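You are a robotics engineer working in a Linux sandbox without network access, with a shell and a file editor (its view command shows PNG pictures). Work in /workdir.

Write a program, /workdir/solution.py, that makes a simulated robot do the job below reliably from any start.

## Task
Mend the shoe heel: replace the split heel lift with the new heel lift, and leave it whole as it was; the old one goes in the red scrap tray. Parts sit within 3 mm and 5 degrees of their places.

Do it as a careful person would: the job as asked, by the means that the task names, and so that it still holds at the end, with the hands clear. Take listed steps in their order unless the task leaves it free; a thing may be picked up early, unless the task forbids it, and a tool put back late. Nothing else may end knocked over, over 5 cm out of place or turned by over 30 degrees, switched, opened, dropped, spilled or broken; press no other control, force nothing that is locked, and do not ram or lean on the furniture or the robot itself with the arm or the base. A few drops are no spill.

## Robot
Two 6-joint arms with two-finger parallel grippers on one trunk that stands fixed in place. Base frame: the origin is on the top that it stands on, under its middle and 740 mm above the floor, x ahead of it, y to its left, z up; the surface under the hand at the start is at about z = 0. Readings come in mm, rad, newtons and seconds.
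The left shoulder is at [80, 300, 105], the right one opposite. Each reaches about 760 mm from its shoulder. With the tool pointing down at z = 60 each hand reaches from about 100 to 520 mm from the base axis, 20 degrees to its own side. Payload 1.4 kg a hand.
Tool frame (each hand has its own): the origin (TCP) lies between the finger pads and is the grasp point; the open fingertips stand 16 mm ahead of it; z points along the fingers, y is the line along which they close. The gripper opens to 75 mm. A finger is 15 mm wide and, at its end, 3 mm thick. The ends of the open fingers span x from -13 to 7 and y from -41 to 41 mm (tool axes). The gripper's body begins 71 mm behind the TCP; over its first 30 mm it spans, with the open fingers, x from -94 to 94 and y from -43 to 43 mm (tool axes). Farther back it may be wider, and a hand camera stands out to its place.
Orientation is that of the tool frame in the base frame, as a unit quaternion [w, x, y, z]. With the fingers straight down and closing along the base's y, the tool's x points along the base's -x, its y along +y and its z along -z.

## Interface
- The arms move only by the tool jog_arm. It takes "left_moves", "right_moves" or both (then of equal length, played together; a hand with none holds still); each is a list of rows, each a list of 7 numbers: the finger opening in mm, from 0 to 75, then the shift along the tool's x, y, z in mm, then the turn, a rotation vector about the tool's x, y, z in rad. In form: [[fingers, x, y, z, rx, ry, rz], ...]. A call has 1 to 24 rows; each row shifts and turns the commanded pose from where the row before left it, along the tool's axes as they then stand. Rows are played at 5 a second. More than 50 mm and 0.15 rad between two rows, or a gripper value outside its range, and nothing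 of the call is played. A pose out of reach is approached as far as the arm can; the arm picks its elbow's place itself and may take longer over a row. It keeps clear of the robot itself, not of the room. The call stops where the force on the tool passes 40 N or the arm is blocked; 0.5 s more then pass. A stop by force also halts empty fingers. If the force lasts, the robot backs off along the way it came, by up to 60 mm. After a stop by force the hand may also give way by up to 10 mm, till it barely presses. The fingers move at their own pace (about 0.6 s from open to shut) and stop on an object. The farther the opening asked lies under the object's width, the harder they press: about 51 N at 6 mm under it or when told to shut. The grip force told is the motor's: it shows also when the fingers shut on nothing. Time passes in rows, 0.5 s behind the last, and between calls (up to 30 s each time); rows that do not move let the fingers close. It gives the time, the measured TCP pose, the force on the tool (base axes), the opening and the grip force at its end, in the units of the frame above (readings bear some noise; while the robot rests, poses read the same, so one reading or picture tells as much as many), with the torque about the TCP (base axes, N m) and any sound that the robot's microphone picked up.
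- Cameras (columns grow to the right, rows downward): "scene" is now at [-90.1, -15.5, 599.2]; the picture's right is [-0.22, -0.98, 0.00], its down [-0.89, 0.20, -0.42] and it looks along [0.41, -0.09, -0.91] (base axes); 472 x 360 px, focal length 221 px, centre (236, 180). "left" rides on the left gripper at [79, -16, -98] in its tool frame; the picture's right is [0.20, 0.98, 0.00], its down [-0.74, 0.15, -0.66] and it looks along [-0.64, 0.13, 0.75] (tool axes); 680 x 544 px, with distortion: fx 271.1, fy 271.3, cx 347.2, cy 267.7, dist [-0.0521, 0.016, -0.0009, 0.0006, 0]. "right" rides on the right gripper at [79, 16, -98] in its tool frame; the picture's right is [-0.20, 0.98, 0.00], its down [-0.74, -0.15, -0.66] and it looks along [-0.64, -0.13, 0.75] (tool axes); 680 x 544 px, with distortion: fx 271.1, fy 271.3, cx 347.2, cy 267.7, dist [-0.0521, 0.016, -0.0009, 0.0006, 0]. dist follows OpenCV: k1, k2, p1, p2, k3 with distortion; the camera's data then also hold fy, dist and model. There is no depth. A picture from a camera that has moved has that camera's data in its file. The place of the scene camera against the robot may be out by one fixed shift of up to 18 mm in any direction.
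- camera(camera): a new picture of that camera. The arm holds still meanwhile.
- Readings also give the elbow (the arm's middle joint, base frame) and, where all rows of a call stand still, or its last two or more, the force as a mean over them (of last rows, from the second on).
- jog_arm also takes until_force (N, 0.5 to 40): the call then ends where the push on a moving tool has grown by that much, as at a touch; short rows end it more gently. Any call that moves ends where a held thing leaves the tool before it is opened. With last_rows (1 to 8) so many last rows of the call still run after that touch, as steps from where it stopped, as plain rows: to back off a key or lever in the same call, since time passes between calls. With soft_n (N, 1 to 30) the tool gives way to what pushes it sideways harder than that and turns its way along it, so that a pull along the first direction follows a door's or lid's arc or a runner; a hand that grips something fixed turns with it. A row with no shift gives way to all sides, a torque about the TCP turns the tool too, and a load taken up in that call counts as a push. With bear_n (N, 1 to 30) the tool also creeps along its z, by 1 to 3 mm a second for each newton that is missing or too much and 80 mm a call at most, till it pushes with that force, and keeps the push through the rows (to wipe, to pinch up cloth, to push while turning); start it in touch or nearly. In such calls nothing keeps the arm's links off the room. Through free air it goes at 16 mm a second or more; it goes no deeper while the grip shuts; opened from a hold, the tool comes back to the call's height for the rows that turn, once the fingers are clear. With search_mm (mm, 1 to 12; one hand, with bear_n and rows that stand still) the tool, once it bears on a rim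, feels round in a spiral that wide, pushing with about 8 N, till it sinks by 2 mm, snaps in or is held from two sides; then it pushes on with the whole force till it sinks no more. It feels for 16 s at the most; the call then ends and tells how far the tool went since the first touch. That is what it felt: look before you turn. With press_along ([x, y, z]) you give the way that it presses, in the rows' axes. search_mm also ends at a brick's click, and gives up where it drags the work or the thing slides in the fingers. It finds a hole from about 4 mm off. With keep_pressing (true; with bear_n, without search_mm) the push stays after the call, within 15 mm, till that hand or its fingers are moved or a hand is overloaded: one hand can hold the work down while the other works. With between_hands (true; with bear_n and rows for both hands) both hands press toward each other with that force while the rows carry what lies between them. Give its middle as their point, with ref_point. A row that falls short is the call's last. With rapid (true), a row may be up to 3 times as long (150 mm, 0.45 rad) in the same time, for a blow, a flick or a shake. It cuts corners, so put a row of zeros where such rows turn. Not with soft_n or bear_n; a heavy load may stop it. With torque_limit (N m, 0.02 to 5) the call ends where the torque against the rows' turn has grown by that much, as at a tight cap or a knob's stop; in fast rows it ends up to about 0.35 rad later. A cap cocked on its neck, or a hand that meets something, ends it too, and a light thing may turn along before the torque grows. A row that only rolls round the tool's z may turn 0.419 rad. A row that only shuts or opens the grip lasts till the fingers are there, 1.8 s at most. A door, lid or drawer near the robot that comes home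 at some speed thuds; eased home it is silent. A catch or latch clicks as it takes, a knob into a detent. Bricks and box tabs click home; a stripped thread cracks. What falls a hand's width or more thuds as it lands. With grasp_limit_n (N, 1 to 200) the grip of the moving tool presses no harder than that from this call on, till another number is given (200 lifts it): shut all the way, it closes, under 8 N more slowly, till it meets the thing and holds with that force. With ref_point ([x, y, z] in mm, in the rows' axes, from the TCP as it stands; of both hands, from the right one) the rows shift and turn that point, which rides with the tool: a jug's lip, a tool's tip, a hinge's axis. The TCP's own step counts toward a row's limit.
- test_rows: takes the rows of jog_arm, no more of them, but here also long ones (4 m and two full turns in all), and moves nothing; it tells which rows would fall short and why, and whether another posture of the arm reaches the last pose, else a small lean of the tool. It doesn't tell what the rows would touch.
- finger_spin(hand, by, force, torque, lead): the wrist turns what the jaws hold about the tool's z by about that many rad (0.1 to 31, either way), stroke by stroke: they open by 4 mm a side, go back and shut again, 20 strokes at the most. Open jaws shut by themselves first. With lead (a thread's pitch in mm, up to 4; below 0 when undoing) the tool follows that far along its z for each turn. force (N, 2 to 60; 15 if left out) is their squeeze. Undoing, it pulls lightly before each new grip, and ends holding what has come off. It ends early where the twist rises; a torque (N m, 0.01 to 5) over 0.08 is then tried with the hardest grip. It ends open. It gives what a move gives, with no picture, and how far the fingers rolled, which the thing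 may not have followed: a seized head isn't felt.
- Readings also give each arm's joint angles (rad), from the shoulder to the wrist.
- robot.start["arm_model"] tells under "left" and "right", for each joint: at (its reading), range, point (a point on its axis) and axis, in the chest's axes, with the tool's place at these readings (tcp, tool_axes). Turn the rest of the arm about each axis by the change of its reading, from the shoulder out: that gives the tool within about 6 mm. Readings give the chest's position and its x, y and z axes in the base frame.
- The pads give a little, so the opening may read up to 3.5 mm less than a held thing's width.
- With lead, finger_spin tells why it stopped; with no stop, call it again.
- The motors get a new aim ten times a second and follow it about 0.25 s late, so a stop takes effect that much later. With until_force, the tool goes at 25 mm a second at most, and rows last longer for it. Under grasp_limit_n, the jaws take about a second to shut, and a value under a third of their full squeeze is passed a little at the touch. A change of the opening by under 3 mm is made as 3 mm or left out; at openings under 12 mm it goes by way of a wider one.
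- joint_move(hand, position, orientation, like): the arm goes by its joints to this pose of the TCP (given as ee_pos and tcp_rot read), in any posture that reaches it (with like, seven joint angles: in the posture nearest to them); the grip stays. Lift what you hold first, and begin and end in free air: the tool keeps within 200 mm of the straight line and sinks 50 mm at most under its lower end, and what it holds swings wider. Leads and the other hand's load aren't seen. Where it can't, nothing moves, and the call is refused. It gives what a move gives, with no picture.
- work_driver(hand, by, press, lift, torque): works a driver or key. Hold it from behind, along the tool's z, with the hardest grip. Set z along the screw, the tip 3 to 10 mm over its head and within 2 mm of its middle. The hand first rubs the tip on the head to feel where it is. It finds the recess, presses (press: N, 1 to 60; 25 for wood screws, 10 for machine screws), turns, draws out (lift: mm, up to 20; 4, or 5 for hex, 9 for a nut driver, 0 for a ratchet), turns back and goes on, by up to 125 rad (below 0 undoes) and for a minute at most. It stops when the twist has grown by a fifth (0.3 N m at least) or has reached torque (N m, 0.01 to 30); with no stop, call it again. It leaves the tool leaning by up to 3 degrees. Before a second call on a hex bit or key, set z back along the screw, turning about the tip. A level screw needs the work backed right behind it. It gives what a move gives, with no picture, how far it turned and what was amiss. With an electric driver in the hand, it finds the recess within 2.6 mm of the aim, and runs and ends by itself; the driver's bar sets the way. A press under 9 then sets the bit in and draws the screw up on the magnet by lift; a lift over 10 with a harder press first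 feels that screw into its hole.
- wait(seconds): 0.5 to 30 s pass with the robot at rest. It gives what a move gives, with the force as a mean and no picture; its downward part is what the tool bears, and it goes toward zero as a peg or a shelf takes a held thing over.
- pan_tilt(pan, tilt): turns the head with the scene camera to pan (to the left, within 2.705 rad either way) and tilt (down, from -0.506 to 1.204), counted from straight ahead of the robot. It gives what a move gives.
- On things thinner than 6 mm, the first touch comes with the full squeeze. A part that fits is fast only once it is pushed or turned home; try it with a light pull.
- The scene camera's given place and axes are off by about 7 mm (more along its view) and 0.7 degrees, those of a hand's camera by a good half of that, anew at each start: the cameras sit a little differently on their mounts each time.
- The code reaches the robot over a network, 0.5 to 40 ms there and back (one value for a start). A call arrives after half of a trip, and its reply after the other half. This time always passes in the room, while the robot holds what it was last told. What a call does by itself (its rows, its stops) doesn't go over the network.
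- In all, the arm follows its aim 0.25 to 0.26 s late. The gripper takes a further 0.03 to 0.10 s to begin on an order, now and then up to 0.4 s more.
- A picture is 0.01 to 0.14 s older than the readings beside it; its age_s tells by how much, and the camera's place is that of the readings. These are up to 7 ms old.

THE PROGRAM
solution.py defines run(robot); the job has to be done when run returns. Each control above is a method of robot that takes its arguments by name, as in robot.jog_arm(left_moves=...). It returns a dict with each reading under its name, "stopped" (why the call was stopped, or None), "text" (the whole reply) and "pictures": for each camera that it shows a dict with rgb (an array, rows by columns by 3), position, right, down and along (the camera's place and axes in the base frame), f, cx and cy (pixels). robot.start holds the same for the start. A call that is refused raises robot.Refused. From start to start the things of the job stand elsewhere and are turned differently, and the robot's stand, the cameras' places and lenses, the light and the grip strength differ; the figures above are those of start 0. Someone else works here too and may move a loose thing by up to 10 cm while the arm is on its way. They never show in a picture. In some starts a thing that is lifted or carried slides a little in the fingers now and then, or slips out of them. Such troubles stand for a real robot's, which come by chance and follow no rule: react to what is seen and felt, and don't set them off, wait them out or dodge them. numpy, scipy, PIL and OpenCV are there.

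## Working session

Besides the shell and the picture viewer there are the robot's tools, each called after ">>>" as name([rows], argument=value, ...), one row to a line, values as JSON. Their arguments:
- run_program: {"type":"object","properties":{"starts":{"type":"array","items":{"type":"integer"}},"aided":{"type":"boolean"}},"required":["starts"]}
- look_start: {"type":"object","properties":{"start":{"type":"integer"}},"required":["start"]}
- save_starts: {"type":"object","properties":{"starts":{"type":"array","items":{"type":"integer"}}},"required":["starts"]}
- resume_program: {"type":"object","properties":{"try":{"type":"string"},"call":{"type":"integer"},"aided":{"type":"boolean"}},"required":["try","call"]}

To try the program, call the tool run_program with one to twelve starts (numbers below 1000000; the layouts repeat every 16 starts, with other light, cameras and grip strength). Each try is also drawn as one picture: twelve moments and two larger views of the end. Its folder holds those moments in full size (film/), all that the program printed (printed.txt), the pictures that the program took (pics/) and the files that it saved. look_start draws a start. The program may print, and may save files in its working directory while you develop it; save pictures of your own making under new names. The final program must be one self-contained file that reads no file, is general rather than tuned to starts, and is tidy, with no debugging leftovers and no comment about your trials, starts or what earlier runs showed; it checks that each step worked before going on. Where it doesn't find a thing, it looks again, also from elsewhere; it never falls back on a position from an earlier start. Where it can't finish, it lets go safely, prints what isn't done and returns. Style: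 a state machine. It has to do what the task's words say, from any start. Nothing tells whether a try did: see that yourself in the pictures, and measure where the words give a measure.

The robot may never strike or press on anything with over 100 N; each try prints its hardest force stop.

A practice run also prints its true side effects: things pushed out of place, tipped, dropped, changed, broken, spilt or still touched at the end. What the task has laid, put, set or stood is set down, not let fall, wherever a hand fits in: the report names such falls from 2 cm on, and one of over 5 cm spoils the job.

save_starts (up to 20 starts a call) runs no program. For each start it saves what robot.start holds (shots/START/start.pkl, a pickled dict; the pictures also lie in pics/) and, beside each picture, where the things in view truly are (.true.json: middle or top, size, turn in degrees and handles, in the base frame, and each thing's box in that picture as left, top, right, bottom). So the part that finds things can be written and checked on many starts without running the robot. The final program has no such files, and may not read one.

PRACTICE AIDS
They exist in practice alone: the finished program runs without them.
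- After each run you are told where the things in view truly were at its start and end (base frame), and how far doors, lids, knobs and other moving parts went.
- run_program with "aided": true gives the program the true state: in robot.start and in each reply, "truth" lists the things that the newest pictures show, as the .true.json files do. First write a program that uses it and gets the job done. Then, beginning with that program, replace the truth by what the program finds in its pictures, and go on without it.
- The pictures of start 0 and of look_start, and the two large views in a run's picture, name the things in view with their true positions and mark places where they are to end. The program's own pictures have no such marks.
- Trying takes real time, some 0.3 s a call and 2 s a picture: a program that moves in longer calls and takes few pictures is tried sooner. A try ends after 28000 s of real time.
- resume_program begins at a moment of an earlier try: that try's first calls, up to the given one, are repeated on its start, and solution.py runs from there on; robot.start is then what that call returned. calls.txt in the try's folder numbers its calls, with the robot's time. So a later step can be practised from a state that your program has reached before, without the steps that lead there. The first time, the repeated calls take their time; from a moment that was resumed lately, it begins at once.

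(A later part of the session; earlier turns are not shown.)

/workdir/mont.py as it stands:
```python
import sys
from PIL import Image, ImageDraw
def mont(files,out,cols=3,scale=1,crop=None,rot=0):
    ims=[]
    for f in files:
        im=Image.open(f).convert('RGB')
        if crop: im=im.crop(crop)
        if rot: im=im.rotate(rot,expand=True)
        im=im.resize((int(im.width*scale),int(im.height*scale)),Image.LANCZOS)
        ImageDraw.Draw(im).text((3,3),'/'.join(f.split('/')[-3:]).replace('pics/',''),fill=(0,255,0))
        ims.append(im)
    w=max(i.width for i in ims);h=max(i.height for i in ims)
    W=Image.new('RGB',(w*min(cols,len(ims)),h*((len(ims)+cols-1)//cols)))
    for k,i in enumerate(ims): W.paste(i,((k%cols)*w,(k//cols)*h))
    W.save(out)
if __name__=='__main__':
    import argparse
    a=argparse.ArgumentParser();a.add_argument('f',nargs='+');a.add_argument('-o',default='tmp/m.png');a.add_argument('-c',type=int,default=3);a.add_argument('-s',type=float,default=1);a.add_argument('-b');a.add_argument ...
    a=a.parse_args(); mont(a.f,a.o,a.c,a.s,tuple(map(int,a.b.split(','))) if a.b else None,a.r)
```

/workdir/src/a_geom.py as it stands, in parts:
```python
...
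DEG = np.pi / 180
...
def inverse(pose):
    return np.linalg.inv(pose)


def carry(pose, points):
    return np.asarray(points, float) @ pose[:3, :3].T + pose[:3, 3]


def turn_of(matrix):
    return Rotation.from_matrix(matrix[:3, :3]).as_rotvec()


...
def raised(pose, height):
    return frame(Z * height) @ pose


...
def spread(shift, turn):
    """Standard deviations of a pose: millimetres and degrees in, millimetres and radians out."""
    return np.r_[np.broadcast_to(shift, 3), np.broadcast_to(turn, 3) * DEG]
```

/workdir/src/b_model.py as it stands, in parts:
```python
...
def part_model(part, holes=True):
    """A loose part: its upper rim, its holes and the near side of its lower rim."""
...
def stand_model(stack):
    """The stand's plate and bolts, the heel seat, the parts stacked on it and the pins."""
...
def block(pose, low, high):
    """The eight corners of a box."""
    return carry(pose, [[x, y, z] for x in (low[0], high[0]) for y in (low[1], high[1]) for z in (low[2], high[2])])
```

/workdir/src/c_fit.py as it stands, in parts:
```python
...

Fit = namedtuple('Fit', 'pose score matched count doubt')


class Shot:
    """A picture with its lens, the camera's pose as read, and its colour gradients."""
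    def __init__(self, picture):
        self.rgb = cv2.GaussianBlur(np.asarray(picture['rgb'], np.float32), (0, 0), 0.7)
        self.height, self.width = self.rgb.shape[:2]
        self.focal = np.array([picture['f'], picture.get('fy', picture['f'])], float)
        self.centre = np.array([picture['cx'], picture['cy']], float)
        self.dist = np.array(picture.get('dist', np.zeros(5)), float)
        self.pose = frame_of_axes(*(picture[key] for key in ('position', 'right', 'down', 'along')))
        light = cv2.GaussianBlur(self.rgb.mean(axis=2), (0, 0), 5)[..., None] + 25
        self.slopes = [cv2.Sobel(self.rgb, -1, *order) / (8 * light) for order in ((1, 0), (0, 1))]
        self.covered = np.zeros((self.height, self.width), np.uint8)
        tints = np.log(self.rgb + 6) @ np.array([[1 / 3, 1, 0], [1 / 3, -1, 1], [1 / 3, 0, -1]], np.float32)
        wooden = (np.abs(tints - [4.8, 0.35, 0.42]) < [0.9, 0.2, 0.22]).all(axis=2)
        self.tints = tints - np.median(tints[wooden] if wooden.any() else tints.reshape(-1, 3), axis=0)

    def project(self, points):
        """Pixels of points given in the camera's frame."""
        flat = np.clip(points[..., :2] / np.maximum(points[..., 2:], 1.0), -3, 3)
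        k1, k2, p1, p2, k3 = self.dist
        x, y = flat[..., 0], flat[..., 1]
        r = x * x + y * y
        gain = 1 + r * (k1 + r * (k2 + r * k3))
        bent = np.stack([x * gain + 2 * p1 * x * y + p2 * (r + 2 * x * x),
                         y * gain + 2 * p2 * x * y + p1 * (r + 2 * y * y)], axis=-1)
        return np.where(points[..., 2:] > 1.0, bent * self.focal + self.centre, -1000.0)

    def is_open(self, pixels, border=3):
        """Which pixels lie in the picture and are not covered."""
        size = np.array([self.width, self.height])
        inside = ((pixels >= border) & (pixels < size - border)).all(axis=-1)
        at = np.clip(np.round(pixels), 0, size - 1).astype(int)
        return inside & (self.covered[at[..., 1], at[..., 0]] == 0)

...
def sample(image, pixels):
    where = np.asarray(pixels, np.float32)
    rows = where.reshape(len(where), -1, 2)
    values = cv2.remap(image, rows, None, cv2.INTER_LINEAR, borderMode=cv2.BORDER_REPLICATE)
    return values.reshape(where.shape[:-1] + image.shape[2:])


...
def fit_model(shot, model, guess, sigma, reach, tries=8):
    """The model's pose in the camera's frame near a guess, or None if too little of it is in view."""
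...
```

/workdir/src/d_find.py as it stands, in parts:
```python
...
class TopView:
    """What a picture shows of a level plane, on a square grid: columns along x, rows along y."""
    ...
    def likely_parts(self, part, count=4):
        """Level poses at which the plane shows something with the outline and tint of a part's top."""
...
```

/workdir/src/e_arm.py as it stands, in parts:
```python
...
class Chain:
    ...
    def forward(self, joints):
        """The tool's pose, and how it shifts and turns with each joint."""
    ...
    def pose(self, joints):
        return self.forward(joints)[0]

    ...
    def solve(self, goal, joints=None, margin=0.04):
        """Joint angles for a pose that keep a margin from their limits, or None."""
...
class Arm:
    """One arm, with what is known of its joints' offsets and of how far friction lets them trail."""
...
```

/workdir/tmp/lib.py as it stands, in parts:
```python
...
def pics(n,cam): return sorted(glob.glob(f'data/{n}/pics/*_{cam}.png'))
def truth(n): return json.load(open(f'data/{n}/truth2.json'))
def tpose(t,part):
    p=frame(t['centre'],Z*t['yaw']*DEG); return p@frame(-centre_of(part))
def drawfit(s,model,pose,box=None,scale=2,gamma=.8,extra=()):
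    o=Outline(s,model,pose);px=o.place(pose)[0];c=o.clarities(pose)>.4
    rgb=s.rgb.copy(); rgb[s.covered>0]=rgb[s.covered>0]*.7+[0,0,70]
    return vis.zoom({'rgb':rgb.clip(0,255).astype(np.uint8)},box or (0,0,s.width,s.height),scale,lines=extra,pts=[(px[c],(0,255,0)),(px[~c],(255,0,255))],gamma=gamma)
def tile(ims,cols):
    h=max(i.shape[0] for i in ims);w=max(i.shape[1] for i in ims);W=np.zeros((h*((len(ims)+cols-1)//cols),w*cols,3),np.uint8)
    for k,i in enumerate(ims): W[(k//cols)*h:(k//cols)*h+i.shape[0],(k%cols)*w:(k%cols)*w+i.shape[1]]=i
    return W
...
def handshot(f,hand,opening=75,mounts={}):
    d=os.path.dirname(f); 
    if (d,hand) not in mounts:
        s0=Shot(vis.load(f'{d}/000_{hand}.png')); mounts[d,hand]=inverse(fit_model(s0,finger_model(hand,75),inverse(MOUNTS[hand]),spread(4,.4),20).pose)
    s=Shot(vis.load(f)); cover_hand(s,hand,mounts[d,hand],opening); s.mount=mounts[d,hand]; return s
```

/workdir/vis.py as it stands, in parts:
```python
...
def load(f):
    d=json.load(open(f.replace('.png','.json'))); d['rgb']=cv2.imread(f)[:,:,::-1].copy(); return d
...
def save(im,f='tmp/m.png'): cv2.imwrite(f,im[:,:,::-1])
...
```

View /workdir/tmp/m.png

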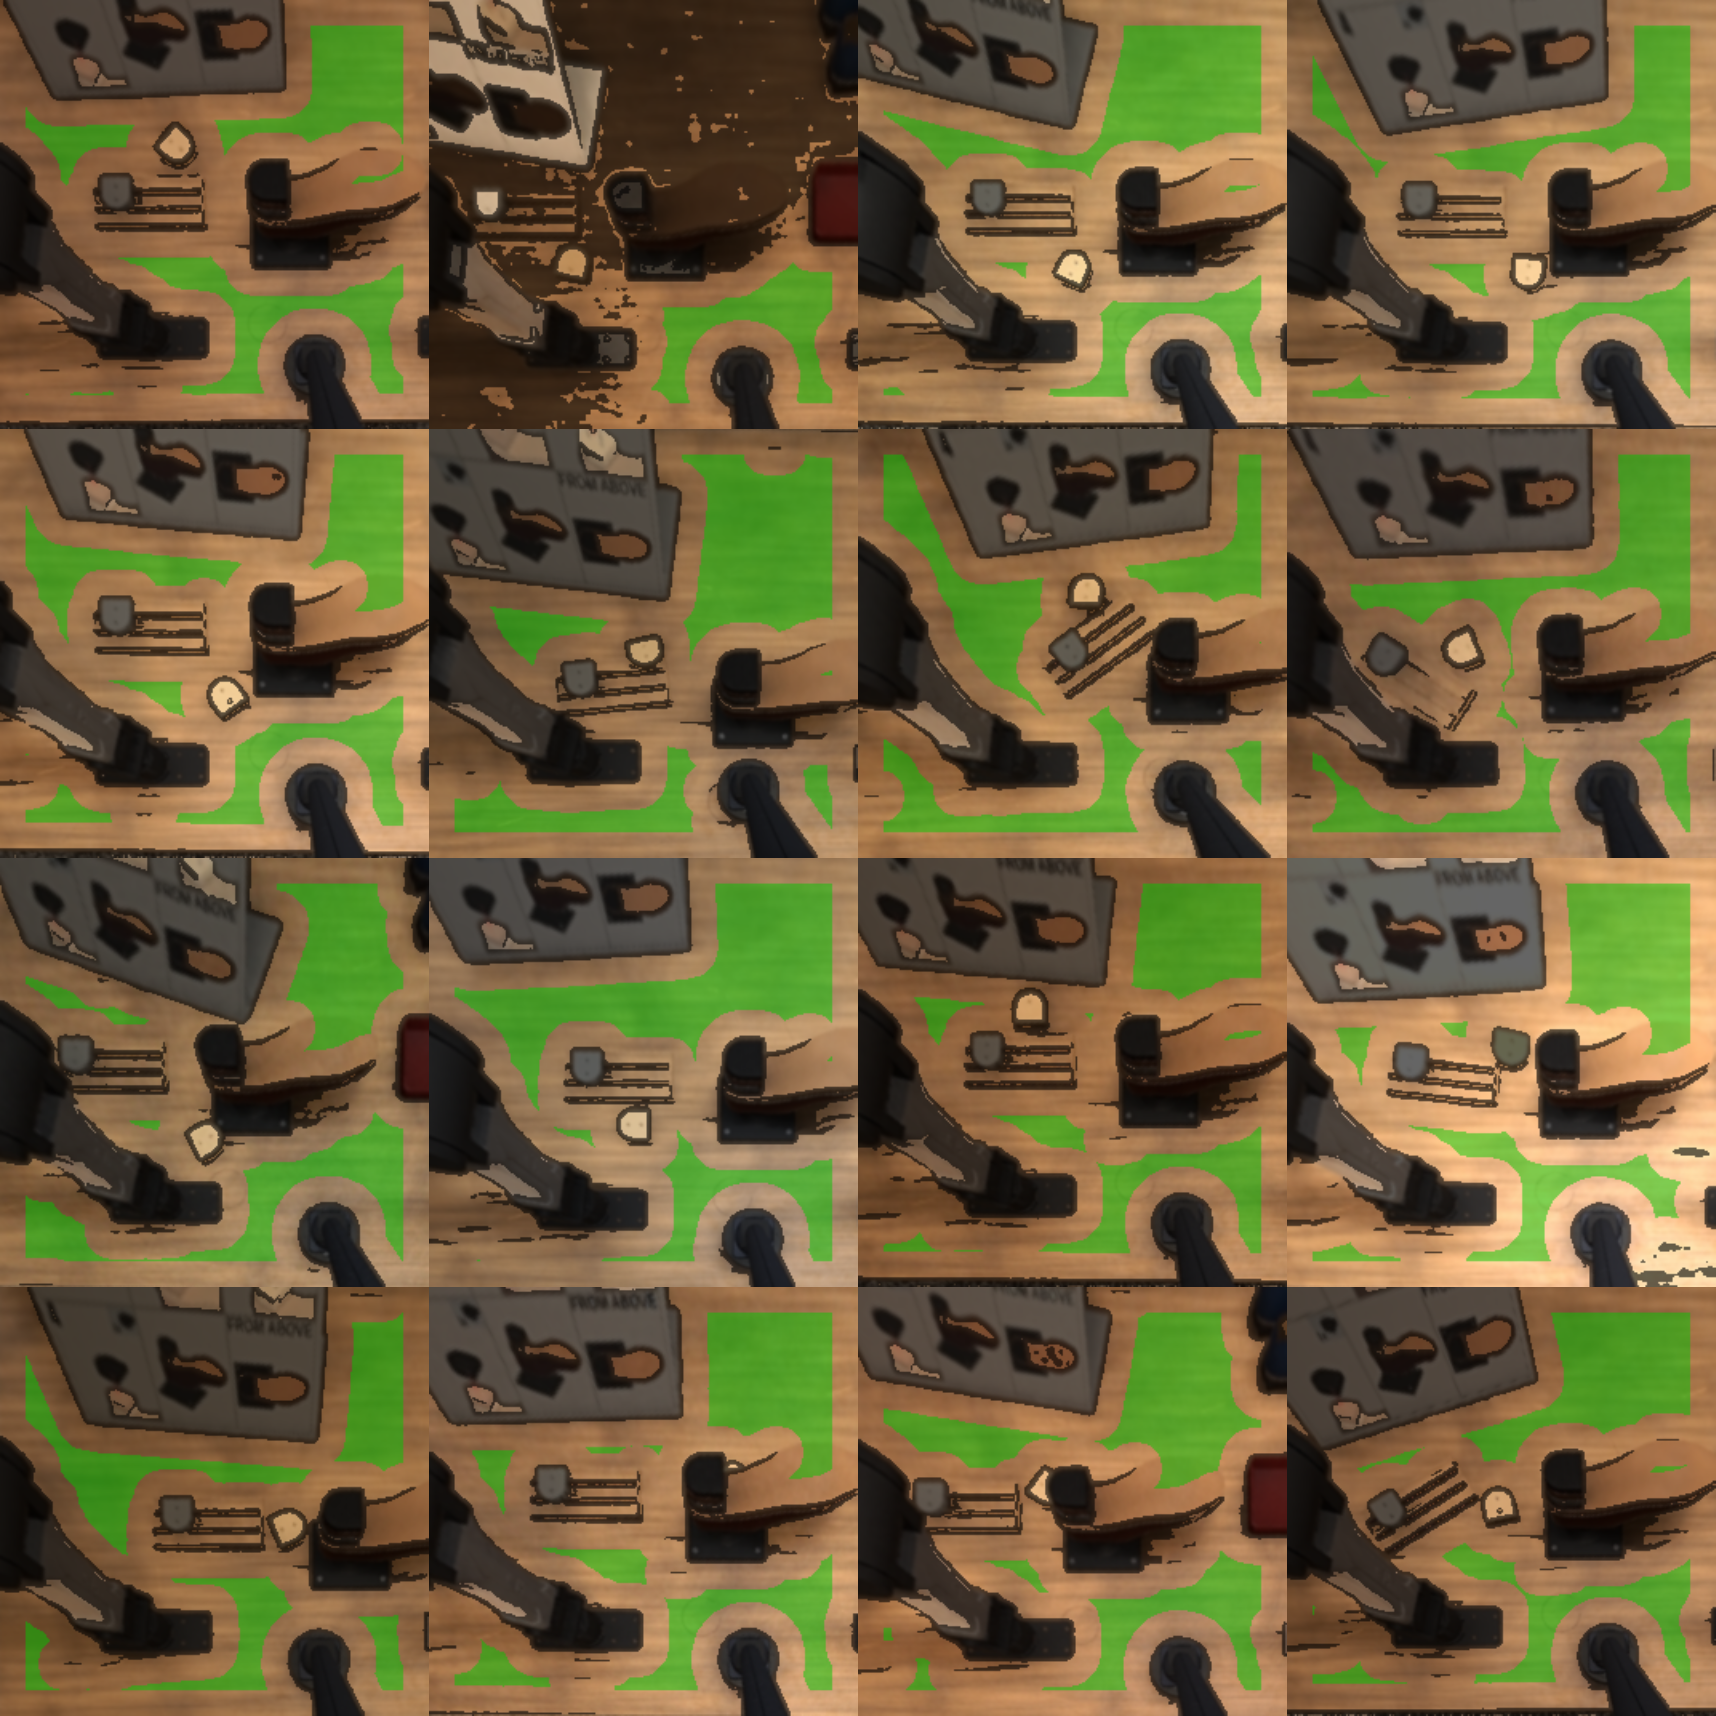

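```bash
cd /workdir; python3 - <<'EOF'
s=open('/workdir/src/c_fit.py').read()
a=s.index("        wooden = "); b=s.index("    def project(")
s=s[:a]+'''        pixels = self.project(carry(inverse(self.pose), TABLE_SAMPLES))
        table = sample(tints, pixels)
        table = table[self.is_open(pixels) & (np.abs(table - WOOD) < [1.0, 0.22, 0.25]).all(axis=1)]
        self.tints = tints - np.float32(np.median(table, axis=0) if len(table) > 20 else WOOD)

'''+s[b:]
s=s.replace('''Fit = namedtuple('Fit', 'pose score matched count doubt')
''','''Fit = namedtuple('Fit', 'pose score matched count doubt')
WOOD = np.array([4.7, 0.35, 0.42])
TABLE_SAMPLES = np.array([[x, y, 0.0] for x in range(-60, 600, 12) for y in range(-600, 700, 12)])
''')
open('/workdir/src/c_fit.py','w').write(s)
EOF
cat > tmp/t.py <<'EOF'
exec(open('tmp/lib.py').read())
for n in range(16):
    T=truth(n); W=tpose(T['split heel lift'],SPLIT); N=tpose(T['new heel lift'],NEW)
    class R: start=pickle.load(open(f'shots/{n}/start.pkl','rb'))
    for hand in ('left','right'):
        a=Arm(R,hand); given=inverse(a.tool)@Shot(vis.load(f'data/{n}/pics/000_{hand}.png')).pose
        s=handshot(pics(n,hand)[2],hand); q=a.chain.solve(s.pose@inverse(given),None,-1)
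        F=[fit_model(s,stand_model(WORN),inverse(s.pose)@raised(p,-24),spread(7,4),24) for p in TopView(s,[*W[:2,3],137.5],90,2).likely_parts(TIP,1)]
        f=F[0]; f=fit_model(s,stand_model(WORN),f.pose,spread(8,5),24,16); off=np.zeros(6); P=np.diag((np.array([1,1,1.5,2.5,2.5,2.5])*DEG)**-2); sg=spread([2,2,1.5],.3)
        for it in range(4):
            tool,J=a.chain.forward(q+off); seen=tool@s.mount@f.pose
            J[:3]+=np.cross(J[3:].T,seen[:3,3]-tool[:3,3]).T; e=np.r_[W[:3,3]-seen[:3,3],turn_of(W@inverse(seen))]
            J/=sg[:,None]; off+=np.linalg.solve(J.T@J+P,J.T@(e/sg)-P@off)
        o=[n,hand,round(f.score,2),(off/DEG).round(1),'tcp err',(a.chain.pose(q+off)-a.chain.pose(q))[:3,3].round()]
        if hand=='left':
            s=handshot(pics(n,hand)[1],hand); q=a.chain.solve(s.pose@inverse(given),None,-1)
            g=fit_model(s,part_model(NEW),inverse(s.pose)@N,spread([15,15,8],[8,8,5]),30)
            for d in (0,off):
                seen=a.chain.pose(q+d)@s.mount@g.pose; o+=['|',(seen-N)[:3,3].round(),(turn_of(seen@inverse(N))/DEG).round(1)]
        print(*o)
EOF
python3 - < tmp/t.py
```

```text
0 left 0.97 [0.7 0.1 0.1 0.2 2.5 1.9] tcp err [ 1.  3. -1.] | [-3. -1. -0.] [-1.3  1.3 -0.8] | [-4.  6. -1.] [1.2 1.2 0.5]
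0 right 0.97 [ 0.2 -0.2  0.6  0.2  0.6  0.6] tcp err [-1. -2. -2.]
1 left 0.98 [ 0.5 -1.1  0.3 -0.7  0.3  0.3] tcp err [-1. -1.  3.] | [-2.  1. -2.] [ 1.4 -0.1  0.7] | [ 2.  1. -2.] [ 1.8 -1.5  0.4]
1 right 0.95 [ 0.1  0.   0.6  0.7  1.1 -0.3] tcp err [ 1. -5. -4.]
2 left 0.97 [ 1.5 -0.1 -0.5 -0.1  3.2 -0.3] tcp err [ 3. -1.  3.] | [-11.  -6.  -3.] [-1.5  2.3  2. ] | [ 2.  4. -1.] [ 0.6 -0.2  0.7]
2 right 0.99 [ 1.  -0.8  1.  -1.6  0.3  0.9] tcp err [-4.  6.  2.]
3 left 0.95 [ 0.3  0.5 -0.5  0.9  2.1  0.4] tcp err [ 2.  4. -0.] | [-4. -7.  0.] [-2.   0.8  0. ] | [1. 4. 1.] [ 0.  -0.1  0.5]
3 right 0.98 [ 0.6 -0.3  0.9 -0.5  1.6  0.6] tcp err [-0. -1. -2.]
4 left 0.95 [-1.1  1.2 -0.4  2.9  0.8 -0.9] tcp err [ 1. 12. -4.] | [  3. -18.   3.] [-3.  -0.9 -0. ] | [-4.  4.  1.] [0.3 0.9 0.3]
4 right 0.99 [ 1.  -0.2  0.3 -0.2  3.   0.1] tcp err [ 1. -1.  1.]
5 left 0.92 [-3.4  1.  -0.1  5.7  0.  -3.5] tcp err [11. 27. -5.] | [  5. -18.  -3.] [-4.  11.1 -0.2] | [-19.  13.  -2.] [-0.8 16.9  0.2]
5 right 0.9 [-0.8  0.5  1.3  2.4  1.   0. ] tcp err [  3. -16.  -9.]
6 left 0.97 [ 1.9 -0.  -0.  -1.7  1.6  0.5] tcp err [-3. -9.  1.] | [-6.  5. -1.] [-4.1  6.9  1.6] | [ 3. -2. -2.] [-3.3  4.7  0. ]
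6 right 0.99 [ 0.8 -0.6  0.9 -1.   0.8  1.4] tcp err [-3.  2. -0.]
7 left 0.98 [ 2.4 -0.6 -0.3 -2.2  2.8  0.5] tcp err [  2. -10.   5.] | [-8. -1. -3.] [-0.8  3.5  2.5] | [10.  0. -1.] [ 1.2 -0.2  0.7]
7 right 0.99 [ 2.1 -1.3  1.2 -2.7  1.5  5.1] tcp err [-11.  10.   4.]
8 left 0.97 [-0.9  0.2 -0.4  1.7  1.3  4.7] tcp err [-4.  9.  1.] | [ 8. -5. -4.] [-6.9 -6.  -4.7] | [-1.  1. -2.] [-5.4 -5.4  1.1]
8 right 0.96 [ 0.8 -0.6  0.9 -0.3  1.4  3.2] tcp err [-5. -0. -0.]
9 left 0.97 [ 2.6 -0.5  0.3 -1.8  3.7  2.3] tcp err [-3. -8.  2.] | [-8. -0.  0.] [-1.7  3.6 -0.5] | [ 5.  2. -1.] [ 0.5  0.1 -0.8]
9 right 0.7 [-6.4 -4.6  2.4  3.8 -3.3 -4.2] tcp err [ 10. -41.  15.]
10 left 0.95 [-0.7  0.  -0.1  1.5 -0.1  0.4] tcp err [-2.  7. -0.] | [ 1.  1. -2.] [ 0.4 -0.8 -1.2] | [-9.  5. -0.] [ 0.4  0.7 -0.1]
10 right 0.99 [ 1.2 -0.7  0.6 -1.6  1.2 -0.4] tcp err [-2.  6.  2.]
11 left 0.95 [-0.2  0.2 -0.   1.7  2.2  1.6] tcp err [ 0. 10. -1.] | [ 4. -8. -2.] [ 7.2 -1.9 -1.8] | [-3.  9. -2.] [ 9.7 -0.8  0.3]
11 right 0.99 [ 1.  -0.3  0.2 -0.3  2.7  1.4] tcp err [-0. -0.  1.]
12 left 0.97 [ 2.1 -1.1  0.8 -2.1  1.2  3.5] tcp err [-10.  -8.   4.] | [ 6. 16. -3.] [2.  0.9 0.4] | [ 5.  0. -1.] [ 0.3 -0.8  1.9]
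12 right 0.98 [ 0.3 -0.4  0.1  1.2  3.2  4. ] tcp err [ 1. -9.  1.]
13 left 0.94 [-1.6  0.8 -0.4  3.6  0.3  0.4] tcp err [-2. 16. -2.] | [  7. -19.   4.] [-1.9  6.2 -1.8] | [-2.  7. -1.] [0.9 8.9 0.4]
13 right 0.91 [-0.9 -0.3  0.9 -0.1 -1.7 -3. ] tcp err [ 2. -3. -2.]
14 left 0.98 [ 1.5 -1.2  0.3 -1.4  1.   1.3] tcp err [ 0. -5.  3.] | [ -3.   4. -11.] [ 0.9 -7.9  2.7] | [ 7. -1. -7.] [  1.2 -10.4   2.7]
14 right 0.97 [ 0.1  0.2  0.8  0.7  1.5 -0.3] tcp err [ 2. -5. -7.]
15 left 0.95 [-0.9  0.4 -0.5  2.   0.7  0.6] tcp err [ 0.  9. -0.] | [ 1. -4. -1.] [-1.  -0.4 -1.5] | [-7.  7. -0.] [0.3 1.1 0.1]
15 right 0.99 [ 0.7 -0.6  0.7 -0.9  1.3  1.9] tcp err [-2.  2.  1.]
```

```bash
cd /workdir; cat > tmp/t.py <<'EOF'
exec(open('tmp/lib.py').read())
ims=[]
def wire(s,pose,lo,hi,c):
    P=block(pose,lo,hi); L=[]
    for i in range(8):
        for b in (1,2,4):
            if not i&b:
                p=P[i]+np.linspace(0,1,12)[:,None]*(P[i|b]-P[i]); p=p[p[:,2]>20]
                if len(p)>1: L.append((s.project(p),c))
    return L
def boxes(s,p): return wire(s,p,(-37,-35,-75),(50,35,-5),(0,255,255))+wire(s,p,(50,-48,-50),(232,48,26),(255,255,0))
for n,hand,k in ((9,'right',2),(2,'left',1),(8,'left',1),(12,'left',1),(0,'scene',1),(9,'scene',2)):
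    T=truth(n); W=tpose(T['split heel lift'],SPLIT)
    if hand=='scene': s=Shot(vis.load(pics(n,hand)[k]))
    else: s=handshot(pics(n,hand)[k],hand)
    F=[fit_model(s,stand_model(WORN),inverse(s.pose)@p,spread(7,4),24,12) for p in [W]+[raised(p,-24) for p in TopView(s,[*W[:2,3],137.5],90,2).likely_parts(TIP,1)]]
    f=max(F,key=lambda f:f.score); print(n,f.score)
    if hand=='scene':
        c=s.project(carry(f.pose,[90,0,-30])).astype(int); ims.append(drawfit(s,stand_model(WORN),f.pose,(c[0]-85,c[1]-60,c[0]+85,c[1]+60),4,extra=boxes(s,f.pose)))
    else: ims.append(drawfit(s,stand_model(WORN),f.pose,(0,0,680,480),1,extra=boxes(s,f.pose)))
vis.save(tile(ims,3))
EOF
python3 - < tmp/t.py
```

```text
9 0.8550990936928642
2 0.9760495073644926
8 0.9722340590358428
12 0.9608807295606631
0 0.9713895960988039
9 0.9655263857447234
```

View /workdir/tmp/m.png

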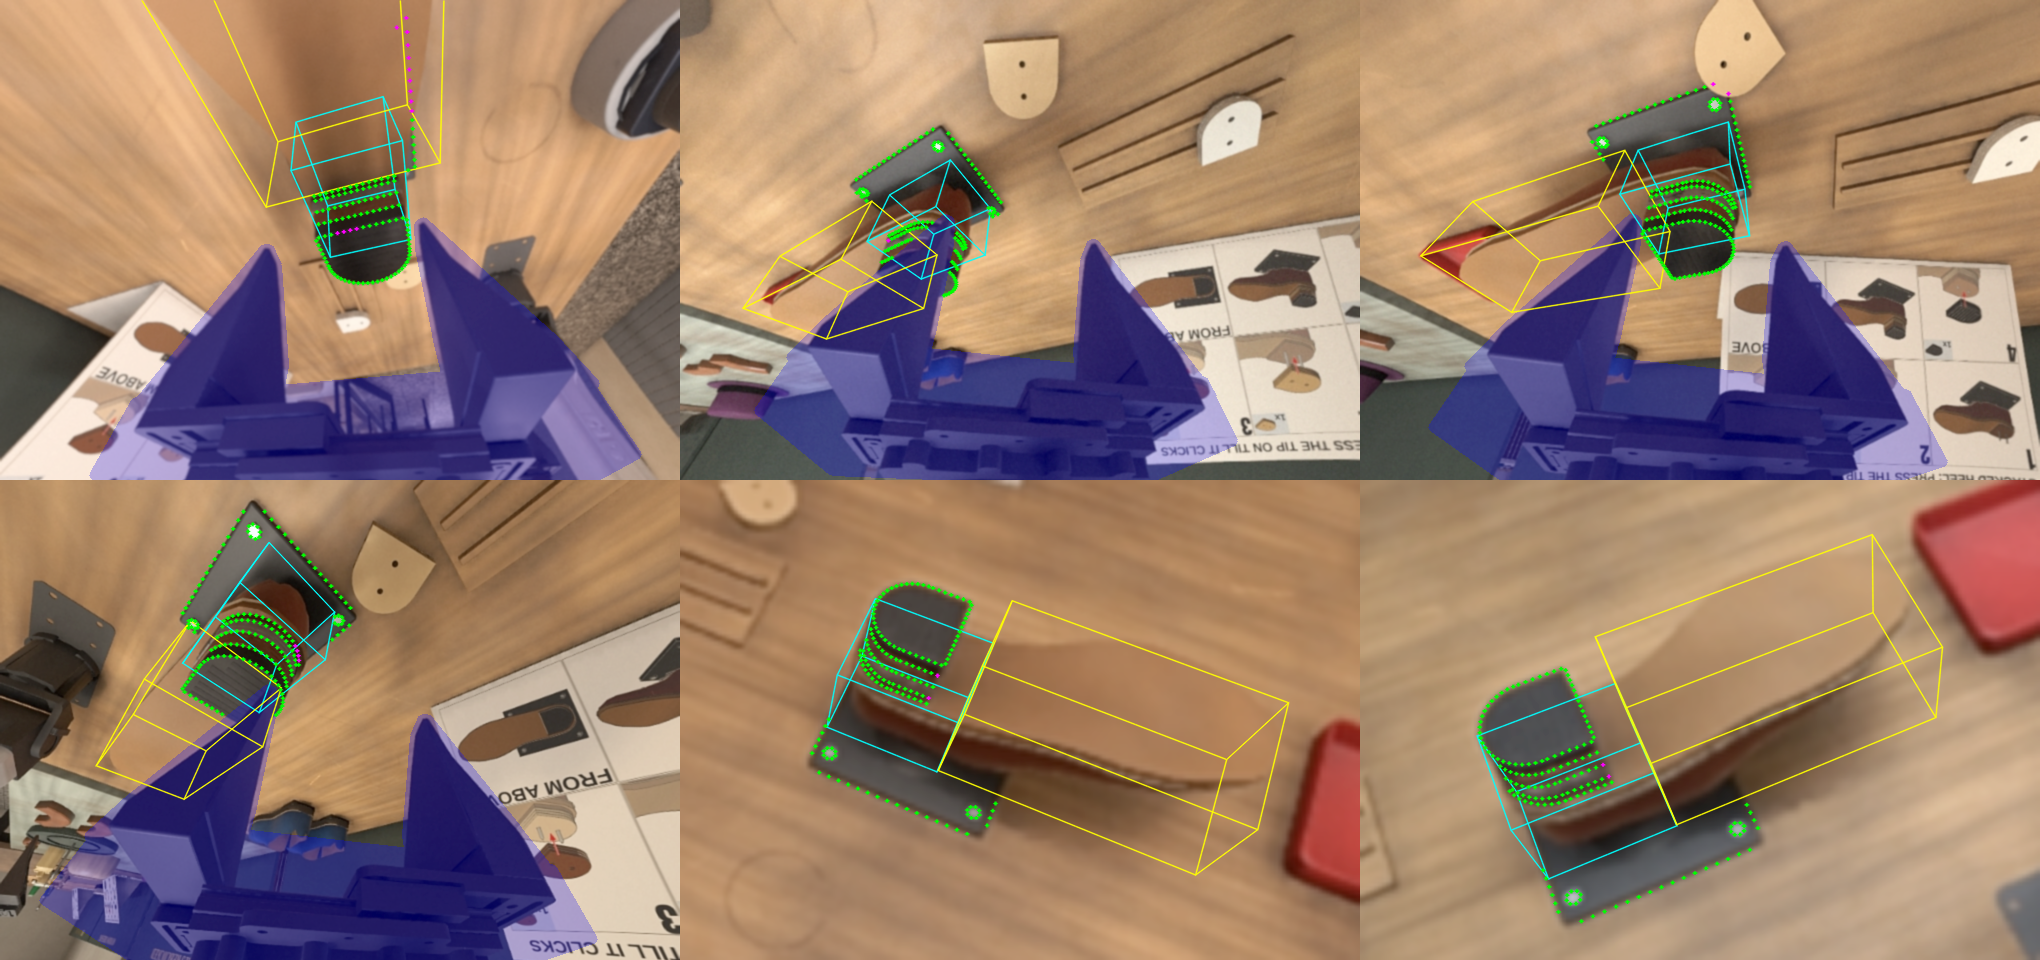

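```bash
cd /workdir; ls data/9/film; python3 mont.py data/9/film/*0[4-9]*.png data/9/film/*1[0-2]*.png -o tmp/m.png -c 3 2>&1 | tail -1; python3 -c "
from PIL import Image; print(Image.open('/workdir/tmp/m.png').size)"
```

```text
00_0s.png
01_6s.png
02_6s.png
03_11s.png
04_11s.png
05_13s.png
06_13s.png
07_20s.png
08_27s.png
09_34s.png
10_34s.png
11_34s.png
(1920, 1600)
```

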